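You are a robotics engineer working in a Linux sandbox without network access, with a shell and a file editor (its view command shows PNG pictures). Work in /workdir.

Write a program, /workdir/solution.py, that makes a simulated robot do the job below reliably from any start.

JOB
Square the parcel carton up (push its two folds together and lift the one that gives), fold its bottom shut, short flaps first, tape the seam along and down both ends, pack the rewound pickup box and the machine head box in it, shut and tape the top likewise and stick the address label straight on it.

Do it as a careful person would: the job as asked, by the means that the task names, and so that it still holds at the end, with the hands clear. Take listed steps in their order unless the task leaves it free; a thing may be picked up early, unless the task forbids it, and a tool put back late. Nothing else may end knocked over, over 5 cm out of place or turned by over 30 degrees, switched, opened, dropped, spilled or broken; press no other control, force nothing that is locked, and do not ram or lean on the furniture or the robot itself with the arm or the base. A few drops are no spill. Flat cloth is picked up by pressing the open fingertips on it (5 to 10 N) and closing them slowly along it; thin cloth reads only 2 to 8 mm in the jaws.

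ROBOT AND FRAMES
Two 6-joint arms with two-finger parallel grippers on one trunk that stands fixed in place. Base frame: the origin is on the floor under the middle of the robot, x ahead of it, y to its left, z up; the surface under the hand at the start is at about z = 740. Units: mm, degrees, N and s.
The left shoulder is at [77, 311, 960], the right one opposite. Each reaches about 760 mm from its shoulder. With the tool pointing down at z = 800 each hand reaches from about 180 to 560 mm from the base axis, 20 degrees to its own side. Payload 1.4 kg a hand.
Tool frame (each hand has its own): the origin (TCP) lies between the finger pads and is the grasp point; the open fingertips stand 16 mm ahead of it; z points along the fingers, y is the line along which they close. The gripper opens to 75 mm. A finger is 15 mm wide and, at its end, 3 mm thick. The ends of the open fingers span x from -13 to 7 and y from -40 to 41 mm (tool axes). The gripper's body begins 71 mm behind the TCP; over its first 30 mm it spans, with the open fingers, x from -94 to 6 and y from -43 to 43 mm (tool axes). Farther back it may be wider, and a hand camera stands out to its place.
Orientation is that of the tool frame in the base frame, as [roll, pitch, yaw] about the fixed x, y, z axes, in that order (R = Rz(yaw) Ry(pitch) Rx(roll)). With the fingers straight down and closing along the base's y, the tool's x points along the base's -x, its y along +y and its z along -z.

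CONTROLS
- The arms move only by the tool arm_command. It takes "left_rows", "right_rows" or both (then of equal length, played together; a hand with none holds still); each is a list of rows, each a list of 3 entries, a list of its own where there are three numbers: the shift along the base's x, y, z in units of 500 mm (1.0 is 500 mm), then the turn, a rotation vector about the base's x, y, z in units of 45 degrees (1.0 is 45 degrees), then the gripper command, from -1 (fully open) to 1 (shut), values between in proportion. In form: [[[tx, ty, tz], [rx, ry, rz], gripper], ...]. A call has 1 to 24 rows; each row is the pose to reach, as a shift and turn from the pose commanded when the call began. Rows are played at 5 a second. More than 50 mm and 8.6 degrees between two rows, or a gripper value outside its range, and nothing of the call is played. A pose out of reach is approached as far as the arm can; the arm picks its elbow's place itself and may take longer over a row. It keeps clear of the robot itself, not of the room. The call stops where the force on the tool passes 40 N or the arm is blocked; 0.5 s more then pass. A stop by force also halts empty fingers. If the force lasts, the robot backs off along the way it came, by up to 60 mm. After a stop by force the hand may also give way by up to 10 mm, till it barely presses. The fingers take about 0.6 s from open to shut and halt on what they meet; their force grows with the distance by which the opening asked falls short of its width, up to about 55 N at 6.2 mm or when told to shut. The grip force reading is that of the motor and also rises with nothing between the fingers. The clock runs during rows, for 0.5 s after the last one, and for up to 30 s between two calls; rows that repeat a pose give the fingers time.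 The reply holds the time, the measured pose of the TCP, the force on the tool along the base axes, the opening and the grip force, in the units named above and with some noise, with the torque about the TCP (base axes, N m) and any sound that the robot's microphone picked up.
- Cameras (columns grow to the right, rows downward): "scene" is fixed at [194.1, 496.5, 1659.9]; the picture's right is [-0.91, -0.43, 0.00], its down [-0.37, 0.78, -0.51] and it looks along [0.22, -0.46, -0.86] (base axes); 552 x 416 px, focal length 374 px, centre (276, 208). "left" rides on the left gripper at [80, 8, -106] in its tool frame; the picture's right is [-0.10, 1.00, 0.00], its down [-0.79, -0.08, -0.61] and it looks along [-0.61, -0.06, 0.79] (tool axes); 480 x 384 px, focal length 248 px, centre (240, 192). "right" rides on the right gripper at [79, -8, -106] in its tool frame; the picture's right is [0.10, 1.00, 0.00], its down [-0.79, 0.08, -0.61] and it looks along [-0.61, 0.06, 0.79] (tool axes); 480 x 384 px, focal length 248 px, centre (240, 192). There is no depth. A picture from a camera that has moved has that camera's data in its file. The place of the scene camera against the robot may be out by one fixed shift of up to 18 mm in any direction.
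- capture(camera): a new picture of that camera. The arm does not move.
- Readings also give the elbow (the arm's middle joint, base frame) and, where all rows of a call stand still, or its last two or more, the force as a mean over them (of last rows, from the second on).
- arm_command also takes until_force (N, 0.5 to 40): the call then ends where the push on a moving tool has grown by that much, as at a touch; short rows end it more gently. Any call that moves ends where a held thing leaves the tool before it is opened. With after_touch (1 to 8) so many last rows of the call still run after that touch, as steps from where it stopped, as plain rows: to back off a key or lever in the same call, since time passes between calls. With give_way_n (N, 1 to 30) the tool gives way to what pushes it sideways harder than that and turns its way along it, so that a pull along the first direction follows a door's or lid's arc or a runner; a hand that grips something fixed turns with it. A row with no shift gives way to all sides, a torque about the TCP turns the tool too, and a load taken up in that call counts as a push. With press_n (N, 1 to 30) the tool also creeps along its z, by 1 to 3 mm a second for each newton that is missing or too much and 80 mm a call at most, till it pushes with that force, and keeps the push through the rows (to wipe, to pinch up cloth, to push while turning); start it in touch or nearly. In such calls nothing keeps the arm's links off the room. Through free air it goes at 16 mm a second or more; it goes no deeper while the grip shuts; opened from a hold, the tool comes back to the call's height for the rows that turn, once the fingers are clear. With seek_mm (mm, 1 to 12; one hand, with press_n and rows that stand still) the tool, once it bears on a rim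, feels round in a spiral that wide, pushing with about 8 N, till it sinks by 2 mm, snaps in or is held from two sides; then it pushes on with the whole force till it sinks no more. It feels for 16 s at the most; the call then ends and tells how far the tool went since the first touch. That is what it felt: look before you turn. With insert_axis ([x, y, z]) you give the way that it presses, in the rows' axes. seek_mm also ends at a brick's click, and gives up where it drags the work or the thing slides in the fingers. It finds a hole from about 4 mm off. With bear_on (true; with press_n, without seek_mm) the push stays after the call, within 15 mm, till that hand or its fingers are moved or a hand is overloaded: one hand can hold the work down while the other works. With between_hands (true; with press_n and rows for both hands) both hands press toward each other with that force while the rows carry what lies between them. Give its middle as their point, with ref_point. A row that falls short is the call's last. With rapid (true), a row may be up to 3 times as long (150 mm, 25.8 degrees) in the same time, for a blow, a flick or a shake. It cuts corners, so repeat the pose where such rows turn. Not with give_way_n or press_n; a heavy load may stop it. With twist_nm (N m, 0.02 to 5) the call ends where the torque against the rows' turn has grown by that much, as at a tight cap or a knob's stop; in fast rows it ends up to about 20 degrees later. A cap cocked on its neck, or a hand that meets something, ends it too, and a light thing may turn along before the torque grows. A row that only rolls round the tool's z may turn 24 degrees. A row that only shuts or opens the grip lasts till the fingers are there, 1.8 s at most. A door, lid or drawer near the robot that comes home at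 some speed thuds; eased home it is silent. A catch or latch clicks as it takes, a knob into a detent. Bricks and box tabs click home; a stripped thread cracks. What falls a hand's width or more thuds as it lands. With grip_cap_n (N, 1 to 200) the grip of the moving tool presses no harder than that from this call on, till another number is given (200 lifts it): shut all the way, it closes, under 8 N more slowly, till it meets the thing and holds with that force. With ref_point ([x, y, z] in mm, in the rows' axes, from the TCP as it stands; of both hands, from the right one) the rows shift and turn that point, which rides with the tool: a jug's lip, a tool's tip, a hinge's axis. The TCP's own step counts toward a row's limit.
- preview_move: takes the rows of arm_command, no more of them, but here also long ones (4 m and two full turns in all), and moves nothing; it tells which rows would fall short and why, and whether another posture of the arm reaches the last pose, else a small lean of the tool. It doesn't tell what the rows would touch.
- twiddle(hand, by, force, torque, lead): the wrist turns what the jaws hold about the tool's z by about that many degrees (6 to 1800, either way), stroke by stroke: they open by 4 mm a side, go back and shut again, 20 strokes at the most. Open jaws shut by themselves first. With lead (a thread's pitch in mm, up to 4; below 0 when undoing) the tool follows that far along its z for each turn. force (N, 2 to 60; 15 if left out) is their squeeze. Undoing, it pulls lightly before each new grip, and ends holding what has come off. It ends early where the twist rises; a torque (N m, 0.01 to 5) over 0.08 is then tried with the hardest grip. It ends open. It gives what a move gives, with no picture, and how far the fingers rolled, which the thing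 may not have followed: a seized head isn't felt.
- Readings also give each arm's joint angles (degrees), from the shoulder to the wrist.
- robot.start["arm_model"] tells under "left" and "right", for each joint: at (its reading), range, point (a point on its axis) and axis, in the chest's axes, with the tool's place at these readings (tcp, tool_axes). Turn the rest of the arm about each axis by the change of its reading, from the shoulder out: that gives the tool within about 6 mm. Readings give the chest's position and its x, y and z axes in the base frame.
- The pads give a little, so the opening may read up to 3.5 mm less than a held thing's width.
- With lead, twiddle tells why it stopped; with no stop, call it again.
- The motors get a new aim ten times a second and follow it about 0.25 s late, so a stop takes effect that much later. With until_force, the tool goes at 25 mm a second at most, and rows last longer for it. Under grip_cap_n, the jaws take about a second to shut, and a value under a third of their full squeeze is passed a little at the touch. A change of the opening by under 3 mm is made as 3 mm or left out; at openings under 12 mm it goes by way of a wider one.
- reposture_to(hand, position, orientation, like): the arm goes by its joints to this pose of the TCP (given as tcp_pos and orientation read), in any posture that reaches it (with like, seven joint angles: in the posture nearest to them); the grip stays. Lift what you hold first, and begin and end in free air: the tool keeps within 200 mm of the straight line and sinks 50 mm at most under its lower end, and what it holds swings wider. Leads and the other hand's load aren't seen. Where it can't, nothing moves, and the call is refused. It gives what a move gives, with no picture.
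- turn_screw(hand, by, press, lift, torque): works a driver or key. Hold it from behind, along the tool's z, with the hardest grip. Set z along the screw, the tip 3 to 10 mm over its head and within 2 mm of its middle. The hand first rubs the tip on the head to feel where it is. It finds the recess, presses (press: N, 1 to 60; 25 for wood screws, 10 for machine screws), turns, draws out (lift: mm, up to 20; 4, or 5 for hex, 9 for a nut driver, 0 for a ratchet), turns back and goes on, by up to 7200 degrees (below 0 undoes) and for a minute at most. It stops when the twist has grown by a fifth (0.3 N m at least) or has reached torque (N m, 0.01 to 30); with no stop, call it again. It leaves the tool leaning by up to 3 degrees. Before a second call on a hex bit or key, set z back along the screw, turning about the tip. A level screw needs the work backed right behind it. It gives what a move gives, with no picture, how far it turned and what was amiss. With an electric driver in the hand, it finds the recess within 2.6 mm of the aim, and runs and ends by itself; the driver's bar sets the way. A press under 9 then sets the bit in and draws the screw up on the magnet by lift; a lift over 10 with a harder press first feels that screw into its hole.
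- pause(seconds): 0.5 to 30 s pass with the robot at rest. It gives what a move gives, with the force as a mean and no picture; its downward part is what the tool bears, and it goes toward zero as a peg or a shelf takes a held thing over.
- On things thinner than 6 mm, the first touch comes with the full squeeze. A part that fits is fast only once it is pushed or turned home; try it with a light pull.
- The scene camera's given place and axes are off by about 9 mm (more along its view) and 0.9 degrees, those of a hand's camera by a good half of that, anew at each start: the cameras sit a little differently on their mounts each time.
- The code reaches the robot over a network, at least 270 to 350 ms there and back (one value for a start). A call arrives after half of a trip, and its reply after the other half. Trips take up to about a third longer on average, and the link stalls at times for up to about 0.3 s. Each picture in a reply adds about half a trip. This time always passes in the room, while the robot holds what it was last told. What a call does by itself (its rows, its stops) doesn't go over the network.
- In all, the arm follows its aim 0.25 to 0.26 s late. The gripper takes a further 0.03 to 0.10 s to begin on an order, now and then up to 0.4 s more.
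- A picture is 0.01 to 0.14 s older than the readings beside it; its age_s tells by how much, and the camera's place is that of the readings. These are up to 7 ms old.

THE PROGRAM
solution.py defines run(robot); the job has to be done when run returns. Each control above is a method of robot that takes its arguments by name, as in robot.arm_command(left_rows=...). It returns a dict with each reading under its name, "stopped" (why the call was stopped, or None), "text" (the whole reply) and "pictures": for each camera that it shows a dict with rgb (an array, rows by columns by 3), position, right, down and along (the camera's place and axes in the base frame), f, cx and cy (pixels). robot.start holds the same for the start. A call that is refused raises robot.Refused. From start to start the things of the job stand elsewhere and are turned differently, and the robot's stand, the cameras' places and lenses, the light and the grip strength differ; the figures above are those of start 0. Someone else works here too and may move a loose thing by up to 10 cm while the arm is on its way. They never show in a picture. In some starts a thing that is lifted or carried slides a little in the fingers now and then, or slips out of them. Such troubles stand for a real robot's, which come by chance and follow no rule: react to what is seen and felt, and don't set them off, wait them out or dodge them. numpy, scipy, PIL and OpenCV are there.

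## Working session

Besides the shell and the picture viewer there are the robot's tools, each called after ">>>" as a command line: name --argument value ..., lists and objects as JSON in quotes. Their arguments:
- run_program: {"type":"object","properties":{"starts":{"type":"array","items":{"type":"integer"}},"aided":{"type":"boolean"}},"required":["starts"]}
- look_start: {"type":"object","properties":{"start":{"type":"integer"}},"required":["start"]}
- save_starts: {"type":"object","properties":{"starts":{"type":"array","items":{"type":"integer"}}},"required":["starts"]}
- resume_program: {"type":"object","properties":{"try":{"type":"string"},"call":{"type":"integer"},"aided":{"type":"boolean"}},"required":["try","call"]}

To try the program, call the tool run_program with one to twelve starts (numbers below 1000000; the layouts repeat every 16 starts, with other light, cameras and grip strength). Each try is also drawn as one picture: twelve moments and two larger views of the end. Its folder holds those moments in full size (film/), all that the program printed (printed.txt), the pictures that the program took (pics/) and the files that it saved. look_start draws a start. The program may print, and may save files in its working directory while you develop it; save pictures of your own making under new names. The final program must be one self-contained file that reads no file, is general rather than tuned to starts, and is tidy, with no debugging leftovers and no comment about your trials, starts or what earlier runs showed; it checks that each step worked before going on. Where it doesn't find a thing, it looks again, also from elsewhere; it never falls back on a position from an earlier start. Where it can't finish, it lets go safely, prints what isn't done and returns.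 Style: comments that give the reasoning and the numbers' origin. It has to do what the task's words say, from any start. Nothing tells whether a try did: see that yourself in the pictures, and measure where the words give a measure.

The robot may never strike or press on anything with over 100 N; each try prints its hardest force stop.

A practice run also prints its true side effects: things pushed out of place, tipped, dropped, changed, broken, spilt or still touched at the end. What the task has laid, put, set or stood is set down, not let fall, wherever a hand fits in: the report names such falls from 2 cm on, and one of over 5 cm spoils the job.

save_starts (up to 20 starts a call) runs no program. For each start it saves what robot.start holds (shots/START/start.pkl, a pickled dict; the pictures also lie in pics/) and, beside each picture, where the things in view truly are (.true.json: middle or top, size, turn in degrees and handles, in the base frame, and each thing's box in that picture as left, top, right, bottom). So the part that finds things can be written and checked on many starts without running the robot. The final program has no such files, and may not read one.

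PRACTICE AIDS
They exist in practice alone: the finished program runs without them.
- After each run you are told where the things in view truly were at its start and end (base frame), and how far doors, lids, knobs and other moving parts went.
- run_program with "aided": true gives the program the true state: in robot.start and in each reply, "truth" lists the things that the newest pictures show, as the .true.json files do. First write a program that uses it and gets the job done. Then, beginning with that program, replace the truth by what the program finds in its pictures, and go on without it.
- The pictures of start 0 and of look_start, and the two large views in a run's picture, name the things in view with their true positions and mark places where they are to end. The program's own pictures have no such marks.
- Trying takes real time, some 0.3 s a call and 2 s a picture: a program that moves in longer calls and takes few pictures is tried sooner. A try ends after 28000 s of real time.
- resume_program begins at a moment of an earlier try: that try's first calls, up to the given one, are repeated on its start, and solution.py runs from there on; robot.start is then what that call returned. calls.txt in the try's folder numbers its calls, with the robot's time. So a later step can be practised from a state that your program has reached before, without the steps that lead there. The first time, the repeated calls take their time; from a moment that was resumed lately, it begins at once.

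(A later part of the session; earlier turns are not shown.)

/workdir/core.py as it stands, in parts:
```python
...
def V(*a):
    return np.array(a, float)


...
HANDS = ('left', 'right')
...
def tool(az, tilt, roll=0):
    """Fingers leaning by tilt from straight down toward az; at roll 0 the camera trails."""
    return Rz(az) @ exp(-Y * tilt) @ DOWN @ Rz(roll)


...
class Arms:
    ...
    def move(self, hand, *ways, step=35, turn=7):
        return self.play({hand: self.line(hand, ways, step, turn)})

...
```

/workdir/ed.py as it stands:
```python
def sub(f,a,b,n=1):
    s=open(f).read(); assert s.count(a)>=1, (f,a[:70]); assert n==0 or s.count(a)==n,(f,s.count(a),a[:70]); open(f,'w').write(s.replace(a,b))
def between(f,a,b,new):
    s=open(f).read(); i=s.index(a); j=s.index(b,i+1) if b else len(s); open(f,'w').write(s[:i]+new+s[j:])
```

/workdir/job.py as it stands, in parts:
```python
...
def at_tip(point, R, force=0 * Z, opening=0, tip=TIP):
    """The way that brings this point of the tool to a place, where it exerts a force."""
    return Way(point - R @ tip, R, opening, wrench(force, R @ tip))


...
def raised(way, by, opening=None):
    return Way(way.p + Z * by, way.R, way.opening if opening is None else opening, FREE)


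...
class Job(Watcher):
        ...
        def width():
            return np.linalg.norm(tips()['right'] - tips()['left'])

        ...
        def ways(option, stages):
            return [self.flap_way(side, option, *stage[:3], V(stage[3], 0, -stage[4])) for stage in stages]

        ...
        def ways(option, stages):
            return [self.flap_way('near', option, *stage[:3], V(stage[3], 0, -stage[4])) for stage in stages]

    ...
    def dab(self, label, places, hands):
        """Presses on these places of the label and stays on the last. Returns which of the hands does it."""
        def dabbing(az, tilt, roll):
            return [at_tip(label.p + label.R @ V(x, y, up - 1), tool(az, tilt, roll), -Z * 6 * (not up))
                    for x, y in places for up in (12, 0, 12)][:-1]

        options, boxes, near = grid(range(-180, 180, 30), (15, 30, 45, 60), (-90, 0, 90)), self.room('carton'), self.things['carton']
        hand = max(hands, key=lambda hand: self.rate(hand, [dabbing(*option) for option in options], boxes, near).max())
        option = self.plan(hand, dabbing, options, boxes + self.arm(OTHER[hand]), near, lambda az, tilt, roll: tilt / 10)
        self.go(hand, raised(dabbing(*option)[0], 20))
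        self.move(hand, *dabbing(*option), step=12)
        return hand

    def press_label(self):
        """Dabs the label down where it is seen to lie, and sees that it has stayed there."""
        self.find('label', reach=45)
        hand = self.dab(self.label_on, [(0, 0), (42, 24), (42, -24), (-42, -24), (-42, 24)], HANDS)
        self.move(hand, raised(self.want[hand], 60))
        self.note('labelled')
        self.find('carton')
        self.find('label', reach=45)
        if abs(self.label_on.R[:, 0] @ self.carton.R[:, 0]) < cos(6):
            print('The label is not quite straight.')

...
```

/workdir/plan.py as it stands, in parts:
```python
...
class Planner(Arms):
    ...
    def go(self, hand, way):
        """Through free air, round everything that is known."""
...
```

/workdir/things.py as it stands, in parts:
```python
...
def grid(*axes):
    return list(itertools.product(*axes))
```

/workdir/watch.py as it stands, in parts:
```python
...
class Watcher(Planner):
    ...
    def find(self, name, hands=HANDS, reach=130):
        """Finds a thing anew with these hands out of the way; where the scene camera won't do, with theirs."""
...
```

```bash
cd /workdir && cat watch.py
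```

```text
from plan import *


# ---------------------------------------------------------------- finding the things

# How a thing is looked for: its model, the turns that are tried, and the height of its plainest outline.
Looks = namedtuple('Looks', 'model turns z')
LOOKS = {'carton': Looks(flat_faces, range(-150, -29, 6), TABLE + 7),
         'leaflet': Looks(leaflet_faces, range(-16, 17, 4), TABLE + 130),
         'feeder': Looks(feeder_faces, range(0, 360, 10), TABLE + 87),
         **{name: Looks(functools.partial(lying_box_faces, name, ON_BOARD + size[2]), range(0, 180, 10), ON_BOARD + size[2])
            for name, size in GOODS.items()},
         'board': Looks(board_faces, (), ON_BOARD),
         'gun': Looks(gun_faces, range(0, 360, 10), TABLE + 50),
         'label': Looks(functools.partial(label_faces, ON_PARCEL), range(0, 180, 10), ON_PARCEL)}
AT_START = [name for name in LOOKS if name != 'label']
LOOSE = 40, 40, 15

# Likely sizes of an arm's lasting errors: its six joints, its place, and its camera's shift and turn on the mount.
BIASES = V(.5, .5, .5, 2.2, 2.2, 2.2, 6, 6, 2, 3, 3, 5, .3, .3, .3)
PLAY = np.diag(V(2, 2, 2, .6, .6, .6) ** 2)  # what those leave unexplained in one picture
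SCENE_DOUBT = np.diag(V(10, 10, 10, .6, .6, .6) ** 2)


def sure(found, mm=12, seen=.3):
    return (found.inside > .5 and found.outline > .4 and found.inside + found.outline > 1.15 and found.seen > seen
            and found.error[:2].max() < mm and found.error[2] < 6)


def middle_of(name, pose):
    return pose.p - pose.R[:, 0] * 150 * (name == 'gun')


def camera_errors(hand, p, R, camera):
    """How the place and the turn of a hand's camera change with each of the arm's biases."""
    J = jacobian(hand, ik(hand, p, R)[0])
    joints = np.vstack([np.radians(J[:3] * 1000 + np.cross(J[3:].T, camera - p).T), J[3:]])
    return np.c_[joints, np.eye(6, 3), block_diag(R, R)]


def table_edge(views):
    """Where the green begins, going out from the robot."""
    xs, steps = np.arange(120., 500, 2), 0
    for view in views:
        pixels = view.project(np.dstack([*np.meshgrid(xs, np.arange(-600., 300, 8)), np.full((113, len(xs)), TABLE)]))
        green, seen = (view.read(image, pixels) for image in (view.like('table'), view.open))
        steps += ((green[:, 8:] - green[:, :-8]) * seen[:, 8:] * seen[:, :-8]).sum(0)
    return xs[np.argmax(np.convolve(steps, np.ones(5), 'same'))] + 6


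def clutter(views, known, edge, around):
    """Boxes round whatever else lies on the table near a point: what no view shows as green."""
    xs, ys = np.arange(edge + 20, 760, 5), np.arange(around[1] - 420, around[1] + 60, 5)
    points = np.dstack([*np.meshgrid(xs, ys), np.full((len(ys), len(xs)), TABLE + 10)])
    green = other = 0
    for view in views:
        for box in grown(known, 12):
            view.hide(corners_of(box))
        seen, like = (view.read(image, view.project(points)) for image in (view.open, view.like('table')))
        green, other = green + seen * like, other + seen * (1 - like)
    odd = cv2.morphologyEx(np.uint8((other > .5) & (green < .3)), cv2.MORPH_OPEN, np.ones((5, 5)))
    tiles = [points[i:i + 24, j:j + 24][odd[i:i + 24, j:j + 24] > 0] for i in range(0, len(ys), 24) for j in range(0, len(xs), 24)]
    return [Box((tile.min(0) + tile.max(0)) / 2, np.eye(3), np.ptp(tile, axis=0) + (10, 10, 60)) for tile in tiles if len(tile) > 8]


class Watcher(Planner):
    def __init__(self, robot):
        super().__init__(robot)
        self.green, self.fix = {}, None  # each camera's shade of the table; the scene camera's error
        self.landmarks = {}  # name: faces, of the things that haven't been touched since they were seen
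        self.knowledge = {hand: np.diag(BIASES ** -2) for hand in HANDS}  # inverse covariance of the biases
        self.goods, self.carton, self.flaps = {}, None, dict.fromkeys(SIDES, 0)
        self.packed, self.taped, self.label_on, self.lost = [], 0, None, set()
        self.creased, self.upright = set(), ON_FLAPS  # short flaps that were felt to fold; how the carton stands if it does

    def view(self, camera, hands=HANDS):
        """A new picture, without what these hands hide."""
        picture = self.call('capture', camera=camera)['pictures'][camera]
        if camera != 'scene':
            A = camera_errors(camera, *self.reading(camera), picture['position'])
            view = View(picture, A @ self.bias[camera], A @ np.linalg.solve(self.knowledge[camera], A.T) + PLAY, self.green.get(camera))
            view.hand, view.errors = camera, A
        elif self.fix is None:
            view = View(picture, np.zeros(6), SCENE_DOUBT)
        else:
            view = View(picture, self.fix, SCENE_DOUBT / 900, self.green[camera])
        self.green[camera] = view.green
        for box in BODY * (camera == 'scene'):
            view.hide(corners_of(box))
        for hand in hands:
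            p, R = self.pose(hand)
            hide_arm(view, hand, p, R, self.opening(hand), hand == camera)
            if self.carries[hand] and hand != camera:
                view.hide(p + self.carries[hand][0] @ R.T, 20)
        return view

    def learn(self, views):
        """The readings are off mostly by a fixed angle in each joint. Every fitted picture of a hand's
        camera tells more about these, as a measurement does in a Kalman filter."""
        for view in views:
            if view.hand and (view.fix - view.usual) @ view.trust @ (view.fix - view.usual) < 40:
                after, A, hand = np.linalg.inv(view.doubt), view.errors, view.hand
                told = after - view.trust
                blur = A.T @ np.linalg.inv(np.eye(6) + told @ PLAY)
                self.knowledge[hand] = self.knowledge[hand] + blur @ told @ A
                surprise = after @ view.fix - view.trust @ view.usual - told @ A @ self.bias[hand]
                self.bias[hand] = self.bias[hand] + np.linalg.solve(self.knowledge[hand], blur @ surprise)

    def glance(self, hand, target, distance=350, bearing=0, dip=80):
        """A picture that looks down by about this dip, with the target over the shut fingers."""
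        side = 1 if hand == 'left' else -1
        place, axes = V(80, 8 * side, -106), frame(V(-.61, -.06 * side, .79), V(-.1 * side, 1, 0)) @ exp(X * 16)
        ahead = azimuth(target - BASE[hand])

        def viewing(az, slope, far, roll):
            along = heading(ahead + az) * cos(slope) - Z * sin(slope)
            R = frame(along, heading(ahead + az - 90)) @ Rz(roll) @ axes.T
            return [Way(target - along * far - R @ place, R, 0)]

        options = grid({bearing, bearing * .75, bearing * .5}, range(80, 29, -10), (distance, distance - 40), range(0, 360, 15))
        option = self.plan(hand, viewing, options, self.room() + self.arm(OTHER[hand]),
                           cost=lambda az, slope, far, roll: abs(az - bearing) / 8 + abs(dip - slope) / 4 + (distance - far) / 20)
        self.go(hand, viewing(*option)[0])
        self.grip(hand, 0)  # the picture is older than the readings, so the arm must have come to rest
        return self.view(hand)

    def scenery(self, name=None):
        """What is known to be in the pictures besides this thing."""
        faces = [face for other, faces in self.landmarks.items() if other != name for face in faces]
        if name == 'carton' and self.packed and self.taped < 2:
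            faces += prism(Pose(self.carton.at(0, 0, -HALF[2]), self.carton.R), oblong(-80, 80, -62, 62), 0, 44, '', 'goods')
        if name == 'label' or name in self.goods and self.in_carton(self.goods[name].p):
            faces += carton_faces(self.carton, self.flaps.values())
        return faces

    def in_carton(self, point):
        return bool(self.carton) and (abs((point - self.carton.c) @ self.carton.R)[:2] < HALF[:2]).all()

    def resting(self, name, x, y):
        """The height of a box's top at this place: on the board, in the carton or on the table."""
        point = V(x, y, TABLE + 6)
        on_board = box_distance(point, self.things['board'][0]) < 0
        return (ON_BOARD if on_board else TABLE + 2 * CARD * self.in_carton(point)) + GOODS[name][2]

    def survey(self):
        """Finds the things in the scene camera's picture, and then from close by. The hands' cameras
        are where they are read to within 5 mm, so all pictures together also set the scene camera right."""
        for hand in HANDS:
            self.park(hand, *[V(x, y, TABLE + 20) for x in (300, 450, 600) for y in range(-550, 400, 100)])
        views, places = [self.view('scene')], {}
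        self.search(views, places)
        wanted = [('left', 'carton'), ('left', 'feeder'), ('right', 'carton'), ('right', 'gun')]
        for turn in range(11):
            missing = [('right' if name in ('carton', 'gun', 'leaflet') else 'left', name) for name in AT_START if name not in places]
            if turn >= len(wanted) and not missing:
                break
            hand, name = wanted[turn] if turn < len(wanted) else missing[turn % len(missing)]
            target = self.expected(name, places)[0]
            if name == 'feeder':
                target = np.mean([self.expected(other, places)[0] for other in ('feeder', 'feeder', *GOODS)], 0)
            self.make_room(hand, target)
            views.append(self.glance(hand, target + Z * 20, 380, (0, 35, -35)[turn // 4 % 3]))
            self.search(views, places)
        else:
            raise Trouble('not found: ' + ', '.join(name for _, name in missing))
        self.fix = views[0].fix
        self.learn(views)
        known = [box for name, boxes in self.things.items() for box in boxes]
        self.things['clutter'] = clutter(views, known, self.edge, self.gun.p)
        del self.landmarks['carton']

    def make_room(self, hand, point):
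        """Parks the other hand if it is near."""
        if np.linalg.norm((self.want[OTHER[hand]].p - point)[:2]) < 380:
            self.park(OTHER[hand], point)

    def expected(self, name, places):
        """Where a thing is or is likely to be, and how far from there to look. The carton lies
        before the robot with the leaflet behind it, the gun to its right and the board to its left."""
        if name in places:
            return middle_of(name, placed(*places[name][:2], TABLE, places[name][2])), 40
        if name == 'carton' or 'carton' not in places:
            return V(470, -150, TABLE), 330
        flat = V(*places['carton'][:2], TABLE)
        if name in ('leaflet', 'gun'):
            return flat + (X * 270 if name == 'leaflet' else -Y * 310), 300
        if name == 'feeder' or 'feeder' not in places:
            return flat + V(40, 400, 0), 300
        return V(*places['feeder'][:2], TABLE) - heading(places['feeder'][2]) * (67 if name == 'board' else 150), 120

    def search(self, views, places):
        """Looks in the newest view for what is still missing, and fits everything to all views."""
        view = views[-1]
        if len(views) > 1 and places:
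            view.align(self.scenery())
            fit([view], lambda _: [], [0], [1], scenery=self.scenery())
        for name in AT_START:
            model, turns, z = LOOKS[name]
            if name == 'board':
                if name not in places and 'feeder' in places:
                    places[name] = V(*self.expected(name, places)[0][:2], places['feeder'][2])
            elif name not in places or name in (*GOODS, 'gun'):
                middle, reach = self.expected(name, {other: place for other, place in places.items() if other != name})
                found = seek([view], model, grid(turns), z, middle, reach, LOOSE, self.scenery(name))
                self.sighted(name, found)
                if sure(found, 20):
                    places[name], self.landmarks[name] = found.values, model(*found.values)
                    view.correct(found.views[0].fix)
        if not places:
            return

        def everything(edge, *values):
            return table_faces(edge) + [face for k, name in enumerate(places) for face in LOOKS[name].model(*values[3 * k:3 * k + 3])]

        start = [table_edge(views), *np.concatenate(list(places.values()))]
        self.edge, *values = fit(views, everything, start, [40, *LOOSE * len(places)], reaches=(6, 4, 3, 2, 2), trust=2).values
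        self.landmarks['table'] = table_faces(self.edge)
        for name, place in zip(places, np.reshape(values, (-1, 3))):
            places[name] = place
            self.put(name, *place)

    def sighted(self, name, found):
        pass

    def put(self, name, x, y, yaw):
        """Takes note of where a thing has been seen."""
        model, _, top = LOOKS[name]
        if name in GOODS:
            top = top if self.fix is None else self.resting(name, x, y)
            model, self.goods[name] = functools.partial(lying_box_faces, name, top), placed(x, y, top, yaw)
            self.things[name] = [box_of(name, self.goods[name])]
        elif name == 'carton':
            self.lay_flat(x, y, yaw, 2)
        elif name == 'gun':
            self.gun = placed(x, y, TABLE + 29, yaw)
            self.things[name] = gun_boxes(self.gun)
        elif name == 'feeder':
            self.label = placed(x, y, top, yaw)
            self.things[name] = [Box(self.label.p + self.label.R @ V(26, 0, -38), self.label.R, (118, 120, 75))]
            self.things['overhang'] = [Box(self.label.p - self.label.R[:, 0] * 46, self.label.R, (34, 86, 14))]
        elif name == 'label':
            self.label_on = placed(x, y, top, yaw)
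        elif name == 'board':
            self.things[name] = [Box(V(x, y, TABLE + 6), Rz(yaw), (320, 200, 12))]
        else:
            self.things[name] = [Box(V(x, y, top), frame(Rz(yaw) @ V(152, 0, 262), heading(yaw - 90)), (422, 40, 305))]
        self.landmarks[name] = model(x, y, yaw)

    def lay_flat(self, x, y, yaw, angle):
        self.flat, self.angle = Pose(V(x, y, TABLE) - heading(yaw) * HALF[1] * cos(angle), Rz(yaw)), angle
        self.carton, self.things['carton'] = None, tube(self.flat, angle)

    # ------------------------------------------------------------ following the things

    def fit_carton(self, views, reach, carton, flaps):
        """Looks for the carton round where it is thought to be. Its values are its place and turn,
        the angle between its walls and those of its flaps."""
        def model(x, y, az, angle, *flaps):
            return carton_faces(posed(carton, x, y, az, angle), flaps)

        (x, y, z), angle, standing = carton.c, np.degrees(np.arccos(carton.skew)), carton.R[2, 2] > .5
        limp, open_ = carton.foot == ON_FLAPS and not standing, standing and min(flaps) < 80
        angles = (angle, 2.2, 25, 45, 65, 87) if limp and reach > 50 else (angle,)
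        guesses = grid(azimuth(carton.R[:, 0]) + np.arange(-(reach // 18), reach // 18 + 1) * 6, angles, *zip(flaps))
        spread, scenery = (*LOOSE, 12 if limp else 3, *[7 if open_ else 1] * 4), self.scenery('carton')
        found = seek(views, model, guesses, z, V(x, y, 0), reach, spread, scenery)
        if not open_ or reach < 50:
            return found

        # A flap may stand far from where it was bent to. Seen edgewise it fits nearly anywhere, so that has to show clearly.
        values = found.values
        for k, side in enumerate(SIDES, 4):
            tried = [values] + [np.where(np.arange(8) == k, angle, values) for angle in range(60 if side in self.creased else -72, 93, 4)]
            values = max(tried, key=lambda other: sum(view.evidence(model(*other), side) for view in found.views)
                         - min(abs(other[k] - flaps[k - 4]) / 6, 4))
        return fit(found.views, model, values, spread, None, scenery, (4, 3, 2, 2))

    def postures(self):
        """The carton and its flaps as they should be, and then as they would be if the last step has gone wrong."""
        if self.carton is None:
            middle = self.flat.p + self.flat.R[:, 0] * HALF[1] * cos(self.angle)
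            return [(lying(*middle[:2], azimuth(-self.flat.R[:, 0]), self.angle, ON_FLAPS), (0, 0, 0, 0))]
        carton, az = self.carton, azimuth(self.carton.R[:, 0])
        own = carton, [self.flaps[side] for side in SIDES]
        if self.taped > 1 or self.packed:
            return [own]
        if carton.R[2, 2] > .5:
            return [own, (lying(*carton.c[:2], az, 90, ON_BOTTOM if self.taped else ON_FLAPS), (0, 0, 0, 0))]
        standing = Carton(V(*carton.c[:2], TABLE + self.upright), Rz(az), self.upright, 0.)
        return [own, (standing, [90 * (self.taped and self.upright == ON_FLAPS)] * 4)]

    def locate(self, name, views, reach, any_posture=False):
        """Looks for a thing round where it is thought to be. Returns the fit, how far off that is,
        and the function that takes it for true."""
        pose = self.whereabouts(name)
        if name == 'carton':
            fits = []
            for carton, flaps in self.postures()[:None if any_posture else 1]:
                if not fits or fits[0][0].outline < .7:
                    fits.append((self.fit_carton(views, reach, carton, flaps), carton))
            found, carton = max(fits, key=lambda pair: merit(pair[0]))
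            accept = functools.partial(self.put_carton, carton, *found.values)
        else:
            def box(x, y, yaw):
                return lying_box_faces(name, self.resting(name, x, y), x, y, yaw)

            model, turns, z = LOOKS[name]._replace(model=box, z=pose.p[2]) if name in GOODS else LOOKS[name]
            turns = azimuth(pose.R[:, 0]) + (V(-8, 0, 8) if reach < 50 else np.arange(-1, 1, 2 / len(turns)) * len(turns) * 5)
            found = seek(views, model, grid(turns), z, pose.p, reach, LOOSE, self.scenery(name))
            accept = functools.partial(self.put, name, *found.values)
        x, y, yaw = found.values[:3]
        shift = middle_of(name, placed(x, y, pose.p[2], yaw)) - middle_of(name, pose)
        self.sighted(name, found)
        return found, np.linalg.norm([*shift[:2], 2 * wrap(yaw - azimuth(pose.R[:, 0]))]), accept

    def put_carton(self, carton, x, y, az, angle, *flaps):
        standing = carton.R[2, 2] > .5
        self.carton, self.flaps = posed(carton, x, y, az, angle), dict(zip(SIDES, np.multiply(flaps, standing)))
        self.flaps.update({side: max(self.flaps[side], 60) for side in self.creased if standing})
        if angle < 77 and carton.foot == ON_FLAPS and not standing:
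            self.lay_flat(x, y, az + 180, angle if angle > 15 else 2)

    def look_at(self, name, *hands):
        """Looks at a thing from where the hands are. Returns how far it is from where it was thought to be."""
        views = [self.view(camera) for camera in ('scene', *hands)]
        sightings = [self.locate(name, views, 30)]
        near, off, _ = sightings[0]
        if near.seen < .15:
            return 0
        if off > 12 or near.outline < .55 or not sure(near, 25, 0):
            sightings.append(self.locate(name, views, 130))
        for found, off, accept in sorted(sightings, key=lambda seen: -merit(seen[0])):
            if sure(found, 25, .15):
                accept()
                self.learn(found.views)
                return off
        if near.inside < .3:
            self.lost.add(name)
            raise Trouble(f'the {name} is not seen')
        return 0

    def confirm(self, name, *hands):
        """Someone may move a thing while the arm is on its way, so it is looked at just before it is touched."""
        if self.look_at(name, *hands) > 25:
            self.allow_for_carton()
            raise Moved(f'the {name} has been moved')

    def whereabouts(self, name):
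        if name == 'carton':
            return Pose(*self.postures()[0][0][:2])
        return {'gun': self.gun, 'feeder': self.label, 'label': self.label_on, **self.goods}[name]

    def find(self, name, hands=HANDS, reach=130):
        """Finds a thing anew with these hands out of the way; where the scene camera won't do, with theirs."""
        middle = middle_of(name, self.whereabouts(name))
        for hand in hands:
            self.park(hand, middle, *[middle + V(x, y, 50) for x in (-90, 90) for y in (-110, 110)])
        views = [self.view('scene')]
        for bearing in 0, 0, 40, -40, None:
            found, _, accept = self.locate(name, views, reach, True)
            # A flap that seems to have moved is looked at from a second side.
            odd = len(views) < 2 and name == 'carton' and abs(found.values[4:] - self.postures()[0][1])[2:].max() > 10
            if sure(found, 12 if name == 'gun' else 4) and (found.outline > .55 or len(views) > 2) and not odd:
                accept()
                self.allow_for_carton()
                self.lost.discard(name)
                return self.learn(found.views)
            if bearing is not None:
                hand = sorted(hands, key=lambda hand: np.linalg.norm(middle - BASE[hand]))[(len(views) - 1) % len(hands)]
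                if OTHER[hand] in hands:
                    self.make_room(hand, middle)
                views = [*views[:1], *views[1:][-2:], self.glance(hand, middle, 380, bearing)]
        raise Trouble(f'the {name} is not found')

    def allow_for_carton(self):
        if self.carton:
            self.things['carton'] = grown([self.carton.block(CARD if min(self.flaps.values()) > 80 else FLAP)], 5)

    def strip_contrast(self, hand):
        """How clearly the tape stands out from the card beside it, at the worst of some places along
        this hand's half of the seam and down to 30 mm on its end. Glare pales it, so any change counts."""
        carton, end = self.carton, 1 if hand == 'left' else -1
        target, faces = carton.top(end * 80, 0), carton_faces(self.carton, self.flaps.values())
        view = self.glance(hand, target, 270, wrap(azimuth(-end * carton.R[:, 0]) - azimuth(target - BASE[hand])), 40)
        view.align(faces)
        fit([view], lambda _: faces, [0], [1], reaches=(11, 7, 5, 4, 3, 2, 2))
        stations = [(x, 0) for x in (0, 35, 70, 100)] + [(HALF[0] + 2, z) for z in (-12, -21, -30)]
        middle, beside = (np.median(view.read(view.tones, view.project(np.array(
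            [[carton.top(end * x, y, z) for y in ys] for x, z in stations]))), 1) for ys in (range(-8, 9, 2), (-58, -50, -42, 42, 50, 58)))
        self.note('strip', 100 * np.linalg.norm((middle - beside)[:, :2], axis=1), 100 * (middle - beside)[:, 1], 100 * (middle - beside)[:, 2])
        return np.linalg.norm(middle - beside, axis=1).min()

    def grip_on_box(self, hand, name, hold):
        """Where the hand is on the box that it carries, which may have slid or turned between the pads."""
        def slid(*values):
            return Pose(hold.p + values[:3], exp(values[3:]) @ hold.R)

        def model(*values):
            return box_faces(name, within(Pose(*self.pose(hand)), inverse(slid(*values))), 'paper')

        view, usual = self.view(hand, [hand]), np.zeros(6)
        starts = sorted(grid((-8, 0, 8), (0,), range(-6, 19, 6), (0,), range(-24, 25, 8), (0,)),
                        key=lambda values: -view.judge(model(*values))[3])
        found = max((fit([copy.copy(view)], model, start, (6, 2, 6, 5, 8, 3), usual, reaches=(11, 11, 7, 5, 4, 3, 2, 2))
                     for start in [usual, *starts[:2]]), key=merit)
        self.sighted('hold', found)
        return slid(*found.values) if sure(found, 6) else hold

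    def see_laid_label(self, goal):
        """Where the label is that a hand has brought down for this goal."""
        view, turns = self.view('scene'), grid(azimuth(goal.R[:, 0]) + np.arange(-16, 17, 8))
        found = seek([view], held_label_faces, turns, ON_PARCEL, goal.p, 40, LOOSE, self.scenery('label'))
        self.sighted('laid', found)
        if sure(found, 5, .4):
            return placed(*found.values[:2], goal.p[2], found.values[2])
        here, there = (view.judge(label_faces(at.p[2], *at.p[:2], azimuth(at.R[:, 0]))) for at in (goal, self.label))
        if (there[0] > .5 * there[1] if there[1] > .25 * there[2] else here[0] < .15 * here[1]):
            raise Trouble('the label has not come along')
        return goal

    def tape_aside(self, gun):
        """How far the tape, which runs from the roll to the roller as a band 50 mm wide, is seen beside
        where it would be on this gun. The left camera is set by the carton, so the result is too."""
        view, faces = self.view('left', ['left']), carton_faces(self.carton, self.flaps.values())
        view.align(faces)
        found = fit([view], lambda _: faces, [0], [1], reaches=(11, 7, 5, 4, 3, 2, 2))
        x, z = np.meshgrid(np.arange(-110., 0, 3), np.arange(-66., 67), indexing='ij')
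        points = gun.p + np.dstack([x, np.interp(x, (-110, -60, 0), (6, 8, -5)), z]) @ gun.R.T
        rows = (points[..., 2] > self.carton.top(0, 0, 6)[2]).all(1)
        profile = view.read(view.like('orange'), view.project(points))[rows].mean(0)
        score = np.convolve(profile, np.repeat((-1, 1, -1), (8, 50, 8)), 'same') / 50
        self.sighted('tape', found._replace(values=V(score.argmax() - 66, score.max() * 100)))
        return gun.R[:, 2] * (score.argmax() - 66) if score.max() > .3 and found.outline > .5 else None
```

```bash
cd /workdir && cat eyes.py
```

```text
from things import *


# ---------------------------------------------------------------- seeing

# Ranges of log(red / green), log(blue / green) and log brightness. Each is taken against
# the table's green, which cancels the light and the camera's colour cast.
COLOURS = {'table': ((-.3, .075), (-.13, .13), (-1.5, .6)),
           'card': ((.22, .66), (-.6, -.03), (-3, 1.2)),
           'orange': ((.42, 1.1), (-3, -.3), (-3, 1.2)),
           'rim': ((.27, 1.1), (-3, .03), (-3, 1.2)),
           'red': ((.68, 2), (-.25, .22), (-1.2, 1.2)),
           'purple': ((.27, 1.3), (.17, .9), (-3, 1.2)),
           'white': ((-.1, .28), (-.02, .4), (.2, 2)),
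           'paper': ((.05, .3), (-.02, .4), (-1.2, 2)),
           'black': ((.04, .3), (.06, .5), (-4, -.15)),
           'board': ((.06, .6), (-.6, .06), (-1.2, .8))}
SOFTNESS = V(.015, .02, .06)

# A convex flat piece of a thing. Faces of one patch show no edge between them.
Face = namedtuple('Face', 'corners colour patch')
Fit = namedtuple('Fit', 'values error outline inside seen score views')


def prism(pose, outline, low, high, colour, patch):
    """Top and sides of an upright prism."""
    top, foot = (pose.p + np.c_[outline, np.full(len(outline), z)] @ pose.R.T for z in (high, low))
    sides = [np.array([top[i - 1], top[i], foot[i], foot[i - 1]]) for i in range(len(top) * (high > low))]
    return [Face(corners, colour, patch) for corners in [top] + sides]


def oblong(x0, x1, y0, y1):
    return np.array([(x0, y0), (x1, y0), (x1, y1), (x0, y1)], float)


def disc(x, y, radius):
    return np.array([(x + radius * cos(a), y + radius * sin(a)) for a in range(0, 360, 24)]) * 1.0


def placed(x, y, z, yaw):
    return Pose(V(x, y, z), Rz(yaw))


def carton_faces(carton, flaps):
    # The folds take up a little of the walls.
    shear = X, V(.983 * carton.skew, np.sqrt(1 - carton.skew ** 2), 0), Z
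    panels = {}
    for (side, n), bent in zip(SIDES.items(), flaps):
        middle, along = n * HALF, cross(Z, n)
        wall, flap = (along * (abs(along) @ HALF + more) for more in (0, -4.75))
        panels[side + ' wall'] = middle + np.outer((-1, 1, 1, -1), wall) + np.outer((-1, -1, 1, 1), Z * HALF[2])
        for end, angle in (1, bent), (-1, 0):
            if end > 0 or carton.foot == ON_FLAPS:
                hinge = middle + Z * end * (HALF[2] + (CARD - 8 * abs(n[0])) * max(sin(angle), 0) / 2)
                edge = hinge + (Z * end * cos(angle) - n * sin(angle)) * (FLAP - 2 * abs(n[0]))
                panels[side + ' foot' * (end < 0)] = np.array([hinge - flap, hinge + flap, edge + flap, edge - flap])
    if carton.foot == ON_BOTTOM:
        panels['bottom'] = np.c_[oblong(-1, 1, -1, 1) * HALF[:2], np.full(4, -ON_BOTTOM)]
    axes = shear @ carton.R.T
    return [Face(carton.c + corners @ axes, 'card', name) for name, corners in panels.items()]


def lying(x, y, az, angle, foot):
    """The carton on its near wall, its side walls at this angle."""
    return Carton(V(x, y, TABLE + CARD + HALF[1] * sin(angle)), exp(heading(az) * -90) @ Rz(az), foot, cos(angle))


def posed(carton, x, y, az, angle):
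    """A carton in the same posture at another place."""
    if carton.R[2, 2] < .5:
        return lying(x, y, az, np.clip(angle, 2.2, 140), carton.foot)
    return Carton(V(x, y, TABLE + carton.foot), Rz(az), carton.foot, cos(angle))


def flat_faces(x, y, yaw, angle=2.2):
    return carton_faces(lying(x, y, yaw + 180, angle, ON_FLAPS), (0, 0, 0, 0))


def gun_faces(x, y, yaw):
    gun = placed(x, y, TABLE + 29, yaw)
    return (prism(gun, disc(-106, 60, 54.8), -25, 23, 'orange', 'roll') + prism(gun, disc(-106, 60, 37.5), 24.5, 24.5, 'red', 'hub')
            + prism(gun, oblong(-295, -175, 23.5, 45.5), -16, 14, 'red', 'handle'))


def box_faces(name, top, tag='white'):
    (length, width, height), colour = GOODS[name], 'purple' if 'pickup' in name else 'rim'
    outline = oblong(-1, 1, -1, 1) * (length, width) / 2
    return (prism(top, outline, -height, 0, colour, name)
            + prism(top, outline - np.sign(outline) * 5, .3, .3, tag, name + ' tag'))


def lying_box_faces(name, z, x, y, yaw):
    return box_faces(name, placed(x, y, z, yaw))


def label_faces(z, x, y, yaw):
    return prism(placed(x, y, z, yaw), oblong(-57, 57, -38, 38), 0, 0, 'white', 'label')


def held_label_faces(x, y, yaw):
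    """The label with one half down on the parcel, and the other rising to the fingers."""
    rims = [V(x, y, ON_PARCEL) + V((along, -38, up), (along, 38, up)) @ Rz(yaw).T for along, up in [(57, 0), (0, 0), (-57, 4)]]
    return [Face(np.vstack([a, b[::-1]]), 'white', 'label') for a, b in zip(rims, rims[1:])]


def feeder_faces(x, y, yaw):
    return (prism(placed(x, y, TABLE + 87, yaw), oblong(-33, 85, -60, 60), -75, -1, 'black', 'feeder')
            + label_faces(TABLE + 87, x, y, yaw))


def board_faces(x, y, yaw):
    return prism(placed(x, y, TABLE, yaw), oblong(-160, 160, -100, 100), 0, 12, 'board', 'board')


def table_faces(edge):
    """A strip along the table's near edge."""
    return [Face(np.c_[oblong(edge, edge + 40, y, y + 100), np.full(4, TABLE)], 'table', 'table') for y in range(-600, 300, 100)]


def leaflet_faces(x, y, yaw):
    return [Face(V(x, y, TABLE + 3) + np.array([(-96, -211, 0), (-96, 211, 0), (56, 211, 262), (56, -211, 262)]) @ Rz(yaw).T, 'white', 'leaflet')]


class View:
    """A picture, and where its camera is: as told, but for a fix (mm, degrees) with a covariance, its doubt."""

    hand = None

    def __init__(self, picture, fix, doubt, green=None):
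        axes = np.array([picture[axis] for axis in ('right', 'down', 'along')], float).T
        self.told, self.f = Pose(V(*picture['position']), axes), picture['f']
        self.usual, self.trust, self.doubt = fix, np.linalg.inv(doubt), doubt  # the first two stay as they were beforehand
        self.correct(fix)
        self.coarse = 2 if self.f < 300 else 1  # from near by, what the models leave out covers more pixels
        self.centre = V(picture['cx'], picture['cy']) - .5
        self.rgb = np.sqrt(picture['rgb'].astype(np.float32))
        logs = np.log(cv2.GaussianBlur(picture['rgb'].astype(np.float32), (0, 0), .7) + 4)
        r, g, b = np.moveaxis(logs, -1, 0)
        table = (2 * g - r - b > .2) & (g > r) & (g > np.log(50))
        self.green = np.median(logs[table], 0) if green is None or table.mean() > .08 else green
        r, g, b = np.moveaxis(logs - self.green, -1, 0)
        self.tones, self.maps = np.dstack([r - g, b - g, (r + g + b) / 3]), {}
        self.open, self.glare = np.ones(r.shape, np.float32), np.float32(picture['rgb'][..., 0] > 245)

    def correct(self, fix):
        self.fix, self.camera = fix, Pose(self.told.p + fix[:3], exp(fix[3:]) @ self.told.R)

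    def like(self, colour):
        """How surely each pixel has this colour, from 0 to 1."""
        if colour not in self.maps:
            low, high = np.float32(COLOURS[colour]).T
            within_ = (np.minimum(self.tones - low, high - self.tones) / np.float32(SOFTNESS)).min(-1)
            # Where red is overexposed, a colour pales.
            paled = self.tones[..., 0] > low[0] / 2 if colour in ('red', 'orange') else colour in ('rim', 'purple')
            self.maps[colour] = np.maximum((1 + np.tanh(within_ / 2)) / 2, self.glare * .7 * paled)
        return self.maps[colour]

    def project(self, points):
        local = (points - self.camera.p) @ self.camera.R
        return self.centre + self.f * local[..., :2] / np.maximum(local[..., 2:], 5)

    def shows(self, faces):
        """Leaves out the faces that lie beside the picture or reach behind the camera."""
        pixels = [self.project(face.corners) for face in faces]
        return [face for face, at in zip(faces, pixels) if (at.max(0) > -20).all() and (at.min(0) < 2 * self.centre + 20).all()
                and ((face.corners - self.camera.p) @ self.camera.R[:, 2]).min() > 15]

    def rays(self, pixels):
        return np.concatenate([(pixels - self.centre) / self.f, np.ones_like(pixels[..., :1])], -1) @ self.camera.R.T

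    def onto(self, points, z):
        """Where the lines of sight through these points meet a level."""
        rays = points - self.camera.p
        return self.camera.p + rays * (z - self.camera.p[2]) / np.minimum(rays[..., 2:], -1e-3)

    def read(self, image, pixels):
        flat = np.float32(pixels.reshape(-1, pixels.shape[-2], 2))
        return cv2.remap(image, flat, None, cv2.INTER_LINEAR).reshape(pixels.shape[:-1] + image.shape[2:])

    def hide(self, points, margin=2):
        """Leaves out what lies behind the hull of these points."""
        points = points[(points - self.camera.p) @ self.camera.R[:, 2] > 5]
        if len(points):
            hull = cv2.convexHull(np.int32(np.clip(self.project(points), -3000, 3000)))
            cv2.fillConvexPoly(self.open, hull, 0)
            cv2.polylines(self.open, [hull], True, 0, 2 * margin)

    def hit(self, faces, pixels):
        """The number of the face that shows at each pixel, or -1."""
        rays, found, nearest = self.rays(pixels), np.full(len(pixels), -1), np.zeros(len(pixels))
        for k, face in enumerate(faces):
            corners = face.corners - self.camera.p
            following = np.roll(corners, -1, 0)
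            planes = corners[:, [1, 2, 0]] * following[:, [2, 0, 1]] - corners[:, [2, 0, 1]] * following[:, [1, 2, 0]]
            normal = planes.sum(0)
            away = normal @ corners[0]
            nearness = rays @ normal / (away + 1e-9)
            shows = (nearness > nearest) & (rays @ planes.T * away > 0).all(1)
            found[shows], nearest[shows] = k, nearness[shows]
        return found

    def search(self, model, guesses, z, middle, reach):
        """Slides each guess, whose first two values are x and y, over the picture as seen from above
        at this height. Returns them with their best x and y, the best one first."""
        step, drawings = 3, []
        for guess in guesses:
            faces = sorted(model(*middle[:2], *guess), key=lambda face: face.corners[:, 2].mean())
            drawings.append([(np.clip(self.onto(face.corners, z)[:, :2] - middle[:2], -600, 600), face.colour) for face in faces])
        every = np.vstack([corners for drawing in drawings for corners, _ in drawing])
        low, size, spare = every.min(0) - 15, np.int32((np.ptp(every, axis=0) + 30) / step), int(reach / step)
        xs, ys = (middle[i] + low[i] + step * np.arange(-spare, size[i] + spare) for i in (0, 1))
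        pixels = self.project(np.dstack([*np.meshgrid(xs, ys), np.full((len(ys), len(xs)), z)]))
        colours = sorted({colour for _, colour in drawings[0]})
        seen = self.read(self.open, pixels)
        maps = cv2.merge([(self.read(self.like(colour), pixels) - .3) * seen for colour in colours])
        found = []
        for guess, drawing in zip(guesses, drawings):
            shape = np.zeros((size[1], size[0], len(colours)), np.float32)
            for corners, colour in drawing:
                cv2.fillConvexPoly(shape, np.int32((corners - low) / step * 16), [float(colour == c) for c in colours], shift=4)
            # Round the thing its colours must end.
            rim = cv2.dilate(shape.max(-1), np.ones((7, 7))) - shape.max(-1)
            _, score, _, at = cv2.minMaxLoc(cv2.matchTemplate(maps, shape - .5 * rim[..., None], cv2.TM_CCORR))
            found.append((score, V(*middle[:2] + step * (np.array(at) - spare), *guess)))
        return [values for _, values in sorted(found, key=lambda pair: -pair[0])]

    def align(self, faces, reach=42):
        """Turns the camera so that the faces come to lie on their colours."""
        faces, step = self.shows(faces), 3
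        size = np.int32(2 * self.centre / step) + 1
        pixels = np.dstack(np.meshgrid(*[(np.arange(n + 2 * reach // step) - reach // step) * float(step) for n in size]))
        hit = self.hit(faces, pixels.reshape(-1, 2)).reshape(pixels.shape[:2])
        colours, score = np.array([face.colour for face in faces] + ['']), 0
        for colour in set(colours) - {'', 'table'}:
            seen = ((self.like(colour) - .4) * self.open)[::step, ::step][:size[1], :size[0]]
            score = score + cv2.matchTemplate(np.float32(colours[hit] == colour), np.ascontiguousarray(seen), cv2.TM_CCORR)
        if np.ndim(score):
            shifts = np.dstack(np.meshgrid(*[np.arange(n) * step - reach for n in score.shape[::-1]]))
            x, y = shifts.reshape(-1, 2)[np.argmax(score - (shifts ** 2).sum(-1) / 60)]
            self.correct(self.fix + np.r_[0, 0, 0, self.camera.R @ np.degrees(V(-y, x, 0) / self.f) * .8])

    def edges(self, faces, reach):
        """Looks across the visible edges for where they are in the picture. Returns, for points on
        them: weights on the corners, normals, offsets, sureness, whether colours part there, and patches."""
        corners = self.project(np.vstack([face.corners for face in faces]))
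        counts = np.array([len(face.corners) for face in faces])
        owner, starts = np.repeat(np.arange(len(faces)), counts), np.cumsum(counts) - counts
        following = starts[owner] + (np.arange(len(owner)) + 1 - starts[owner]) % counts[owner]
        along = corners[following] - corners
        lengths = np.linalg.norm(along, axis=1) + 1e-6
        parts = np.clip(np.round(lengths / 8), 1, 24).astype(int)
        edge = np.repeat(np.arange(len(owner)), parts)
        share = (np.arange(len(edge)) - (np.cumsum(parts) - parts)[edge] + .5) / parts[edge]
        points, tangents = corners[edge] + along[edge] * share[:, None], (along / lengths[:, None])[edge]
        normals = tangents[:, ::-1] * (1, -1)
        middles = np.add.reduceat(corners, starts) / counts[:, None]
        normals *= np.sign(((points - middles[owner[edge]]) * normals).sum(1))[:, None]
        inner, outer = self.hit(faces, np.vstack([points - normals * .2, points + normals * 1.2])).reshape(2, -1)
        colours, patches = (np.array([face[i] for face in faces] + ['']) for i in (1, 2))
        keep = ((inner == owner[edge]) & (colours[inner] != '') & (patches[inner] != patches[outer]) & (lengths[edge] > 3)
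                & (self.read(self.open, points[None])[0] > .99))
        # An edge that lies on another face is left to the face in front, whose own edge it is.
        edge, share, points, tangents, normals, inner, outer = (a[keep] for a in (edge, share, points, tangents, normals, inner, outer))
        if not len(edge):
            return None
        offsets = np.arange(-reach - 3, reach + 3.1, .5)
        spread = np.minimum(lengths / parts, 8)[edge, None, None, None] * V(-.37, -.12, .12, .37)[:, None, None]
        pixels = points[:, None, None] + normals[:, None, None] * offsets[:, None] + tangents[:, None, None] * spread

        def sides(profile, near, far):
            n = len(offsets) - 12
            return [np.mean([profile[:, 6 + sign * k:6 + sign * k + n] for k in range(near, far + 1)], 0) for sign in (-1, 1)]

        contrast = np.linalg.norm(np.subtract(*sides(self.read(self.rgb, pixels).mean(1), 1, 3)), axis=-1)
        own = np.zeros(pixels.shape[::2])
        for colour in set(colours[inner]):
            own[colours[inner] == colour] = self.read(self.like(colour), pixels[colours[inner] == colour]).mean(1)
        (inside, outside), parting = sides(own, 2, 5), colours[inner] != colours[outer]
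        sure = np.where(parting[:, None], inside * (1 - .85 * outside), np.minimum(inside, outside))
        sure *= contrast / (contrast + 1.5) * np.minimum(*sides(self.read(self.open, pixels).min(1), 1, 4))
        offsets = offsets[6:-6]
        best = np.argmax(sure * np.exp(-(offsets / reach) ** 2 / 2), 1)[:, None]
        around = np.clip(best + np.arange(-3, 4), 0, len(offsets) - 1)
        peak = np.take_along_axis(contrast, around, 1) ** 4 + 1e-9
        weights = np.zeros((len(edge), len(owner)))
        weights[np.arange(len(edge)), edge], weights[np.arange(len(edge)), following[edge]] = 1 - share, share
        offsets = (offsets[around] * peak).sum(1) / peak.sum(1)
        return weights, normals, offsets, np.take_along_axis(sure, best, 1)[:, 0], parting, patches[inner]

    def evidence(self, faces, patch):
        """How much of the faces' edges shows, less what should show; those of one patch count twice."""
        faces = self.shows(faces)
        found = faces and self.edges(faces, 2 * self.coarse)
        if not found:
            return 0
        _, _, offsets, sure, _, patches = found
        return (sure * np.exp(-(offsets / self.coarse / 2) ** 2) - .28) @ (1 + (patches == patch)) / self.coarse

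    def judge(self, faces, scenery=()):
        """Of the faces' area (mm2): what has their colour, what is in sight, all of it; and a score that
        grows with each part that they explain, by its colour and by being as bright as its face."""
        faces = [face for face in faces if ((face.corners - self.camera.p) @ self.camera.R[:, 2]).min() > 15]
        if not faces:
            return np.zeros(4)
        points = np.vstack([face.corners for face in faces])
        low, high = (np.clip(end(self.project(points), 0), -200, 750) for end in (np.min, np.max))
        step = max(1, np.sqrt(np.prod(high - low) / 6000))
        pixels = np.dstack(np.meshgrid(*[np.arange(a, b + step, step) for a, b in zip(low, high)]))
        hit = self.hit(faces + self.shows(scenery), pixels.reshape(-1, 2)).reshape(pixels.shape[:2])
        seen, bright = self.read(self.open, pixels) > .99, self.read(self.tones, pixels)[..., 2]
        likes = {colour: self.read(self.like(colour), pixels) for colour in {face.colour for face in faces}}
        right = uneven = 0
        for k, face in enumerate(faces):
            mine = seen & (hit == k)
            if mine.any():
                right += likes[face.colour][mine].sum()
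                uneven += (np.minimum(abs(bright[mine] - np.median(bright[mine])), .5) * likes[face.colour][mine]).sum()
        whole = (hit >= 0) & (hit < len(faces))
        shown, size = (seen & whole).sum(), step * np.linalg.norm(points.mean(0) - self.camera.p) / self.f
        return V(right, shown, whole.sum(), 2 * right - shown - 1.5 * uneven) * size ** 2


def fit(views, model, start, spread, usual=None, scenery=(), reaches=(7, 5, 4, 3, 2, 2), trust=1):
    """Moves a model's values, and the cameras, till the edges lie on those in the pictures. The values
    may stray from the usual ones by about their spread. The scenery stays where it is."""
    def corners(faces):
        return np.vstack([face.corners for face in faces])

    values, usual, n = np.array(start, float), np.array(start if usual is None else usual, float), len(start)
    # The card's thickness and a picture's blur widen every outline alike: that is a camera's seventh value.
    prior = block_diag(*np.power(spread, -2.0), *[block_diag(view.trust, (.3 * view.coarse) ** -2) for view in views])
    outline, error = 0, np.array(spread, float)
    for reach in reaches:
        own, rows = model(*values), []
        nudged = [model(*values + e * .2) for e in np.eye(n)]
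        for k, view in enumerate(views):
            shown = {id(face) for face in view.shows(own)}
            mine, rest = [i for i, face in enumerate(own) if id(face) in shown], view.shows(scenery)
            faces = [own[i] for i in mine] + rest
            found = view.edges(faces, reach * view.coarse) if faces else None
            if found is None:
                continue
            weights, normals, offsets, sure, parting, _ = found
            points, now = corners(faces), view.project(corners(faces))
            moved = ([corners([other[i] for i in mine] + rest) for other in nudged] + [points - e * .2 for e in np.eye(3)]
                     + [view.camera.p + (points - view.camera.p) @ exp(e * .2) for e in np.eye(3)])
            J = np.zeros((len(offsets), len(prior)))
            J[:, np.r_[:n, n + 7 * k:n + 7 * k + 7]] = np.c_[
                np.array([((weights @ (view.project(P) - now)) * normals).sum(1) * 5 for P in moved]).T, parting]
            counts = parting & (weights[:, :sum(len(own[i].corners) for i in mine)].sum(1) > .5)
            rows.append((J / view.coarse, offsets / view.coarse, sure, counts))
        if not rows:
            break
        J, offsets, sure, counts = (np.concatenate(column) for column in zip(*rows))
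        back, change = np.concatenate([usual - values, *[np.r_[view.usual - view.fix, 0] for view in views]]), 0 * prior[0]
        for scale in np.geomspace(reach, reach / 4, 5):
            weight = trust * sure ** 2 / (1 + ((offsets - J @ change) / scale) ** 2) ** 2
            doubt = np.linalg.inv(J.T * weight @ J + prior)
            change = doubt @ (J.T * weight @ offsets + prior @ back)
        values += change[:n]
        for view, k in zip(views, range(n, len(change), 7)):
            view.correct(view.fix + change[k:k + 6])
            view.doubt = doubt[k:k + 6, k:k + 6]
        outline = ((sure > .2) & (abs(offsets - J @ change) < 1.2))[counts].sum() / max(counts.sum(), 8)
        error = np.sqrt(np.diag(doubt))[:n]
    right, shown, whole, score = np.sum([view.judge(model(*values), scenery) for view in views], 0)
    return Fit(values, error, outline, right / max(shown, 1), shown / max(whole, 1), score, views)


def seek(views, model, guesses, z, middle, reach, spread, scenery=()):
    """The best fit of a thing that lies within reach of a point, from where each view suggests it."""
    found = []
    for view in views:
        first = view.search(model, guesses, z, middle, reach)[0]
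        for start in view.search(model, guesses, z, first, 30)[:3 if len(views) < 2 else 2]:
            trial = [copy.copy(other) for other in views]
            for other in trial:
                if other.coarse > 1:
                    other.align([*model(*start), *scenery])
            found.append(fit(trial, model, start, spread, None, scenery, (11, 7, 5, 4, 3, 2, 2)))
    return max(found, key=merit)


def merit(found):
    return found.score * (1 + found.outline * np.sign(found.score))


def corners_of(box):
    return box.c + np.array(grid(*[(-.5, .5)] * 3)) * box.size @ box.R.T


def hide_arm(view, hand, p, R, opening, own=False):
    """The hand's own camera sees between its fingers, and nothing of the arm."""
    points = hand_points(hand, opening)[0]
    fingers = points[points[:, 2] > -71]
    for part in *(fingers[fingers[:, 1] * side >= 0] for side in (-1, 1)), np.array(grid((-94, 12), (-60, 60), (-66, -100))):
        view.hide(p + part @ R.T, 12 if own else 5)
    if not own:
        for box in arm_boxes(hand, p, R, opening)[4:6]:
            view.hide(corners_of(box), 5)
        links = ik(hand, p, R)[2]
        ball = np.array([v for v in grid(*[(-1, 0, 1)] * 3) if any(v)])
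        for a, b in (BASE[hand], links[0]), (links[0], links[3]), (links[3], links[4]), (links[4], links[5]):
            view.hide(np.vstack([end + 48 * ball / np.linalg.norm(ball, axis=1)[:, None] for end in (a, b)]), 3)
```

```bash
cd /workdir && export OMP_NUM_THREADS=1 && for f in core things eyes plan watch job; do cp $f.py old/${f}22a.py; done && python - <<'E'
from ed import *
sub('job.py', '''        """Presses on these places of the label and stays on the last. Returns which of the hands does it."""
        def dabbing(az, tilt, roll):
            return [at_tip(label.p + label.R @ V(x, y, up - 1), tool(az, tilt, roll), -Z * 6 * (not up))
                    for x, y in places for up in (12, 0, 12)][:-1]

        options, boxes, near''', '''        """Presses on these places of the label and stays on the last. Returns which of the hands does it."""
        def dabbing(az, tilt, roll, places=grid(*zip(np.min(places, 0), np.max(places, 0)))):
            """The outermost places stand for all when the way is chosen."""
            return [at_tip(label.p + label.R @ V(x, y, up - 1), tool(az, tilt, roll), -Z * 6 * (not up))
                    for x, y in places for up in (12, 0, 12)][:-1]

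        options, boxes, near''')
sub('job.py', '''        self.go(hand, raised(dabbing(*option)[0], 20))
        self.move(hand, *dabbing(*option), step=12)
''', '''        ways = dabbing(*option, places)
        self.go(hand, raised(ways[0], 20))
        self.move(hand, *ways, step=12)
''')
sub('job.py', '''        """Dabs the label down where it is seen to lie, and sees that it has stayed there."""
        self.find('label', reach=45)
        hand = self.dab(self.label_on, [(0, 0), (42, 24), (42, -24), (-42, -24), (-42, 24)], HANDS)
''', '''        """Dabs the label down where it is seen to lie, and sees that it has stayed there. Rubbing would drag
        the parcel along, so there is a dab in the middle of each 19 mm square, about a finger's width."""
        self.find('label', reach=45)
        hand = self.dab(self.label_on, [(19 * (2.5 - i), 19 * (j - 1.5) * (-1) ** i) for i in range(6) for j in range(4)], HANDS)
''')
E
grep -n "def grid" -A4 core.py things.py; cat d9.py | head -60; sed -n 1,30p build.py
```

```text
things.py:94:def grid(*axes):
things.py-95-    return list(itertools.product(*axes))
from dry import *
import sys
class D(Dry):
    def see_laid_label(s,goal): return goal
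fs={}
for r in sorted(glob.glob('runs/09[5-7]_*')):
    k=int(r.split('start')[1]); f=glob.glob(r+'/ck_stick_label*')
    if f: fs[k]=ck(r.split('/')[1],'stick_label')
for i,(L,f) in enumerate(sorted(fs.items(),key=lambda x:x[0]%16)):
    if len(sys.argv)>1 and i%2!=int(sys.argv[1]): continue
    s=D(f); s.quiet=True; t=time.time(); s.put("feeder",*s.label.p[:2],azimuth(s.label.R[:,0]))
    try: s.work()
    except Trouble as e: s.say('FAILED',e)
    print(L%16,f.split('/')[-2],'%.0fs'%(time.time()-t),' | '.join(x.strip().replace('plan ','') for x in s.log if 'dabbing' not in x and 'press_l' not in x and 'stick_l' not in x),flush=True)
"""joins the modules into solution.py, without the logger's hooks"""
import re
HEAD='''"""Squares a flat parcel carton up, shuts and tapes its bottom, packs two boxes, shuts and tapes
its top, and labels it.

The things are found by fitting models of their faces to the pictures, and the same fits correct
the cameras' places and the arms' readings. Each grip is chosen among many by the room and reach
that it leaves. The next step always follows from what was last seen or felt, so one that hasn't
worked comes up again. Units are mm, degrees and N, in the base frame unless another is named.
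"""
'''
parts=[]
for f in 'core things eyes plan watch job'.split():
    s=open(f+'.py').read(); s=re.sub(r'^from (core|things|eyes|plan|watch) import \*\n+','',s); parts.append(s.strip('\n'))
s=HEAD+'\n\n\n'.join(parts)+'\n'
def one(a,b):
    global s
    assert s.count(a)==1,(a,s.count(a)); s=s.replace(a,b)
s=re.sub(r'^ *self\.(note|sighted)\(.*\)\n','',s,flags=re.M)
one('''    def sighted(self, name, found):
        pass

''','')
one(" if 'scene' in robot.start['pictures'] else None",'')
one('''
    def planned(self, hand, path, option, score):
        insist(hand, score, path.__name__)
''','')
one('self.planned(hand, path, options[best], score[best])','insist(hand, score[best], path.__name__)')
one('self.planned(hand, ease, (*grip, aslant), score)',"insist(hand, score, f'taking the {name}')")
```

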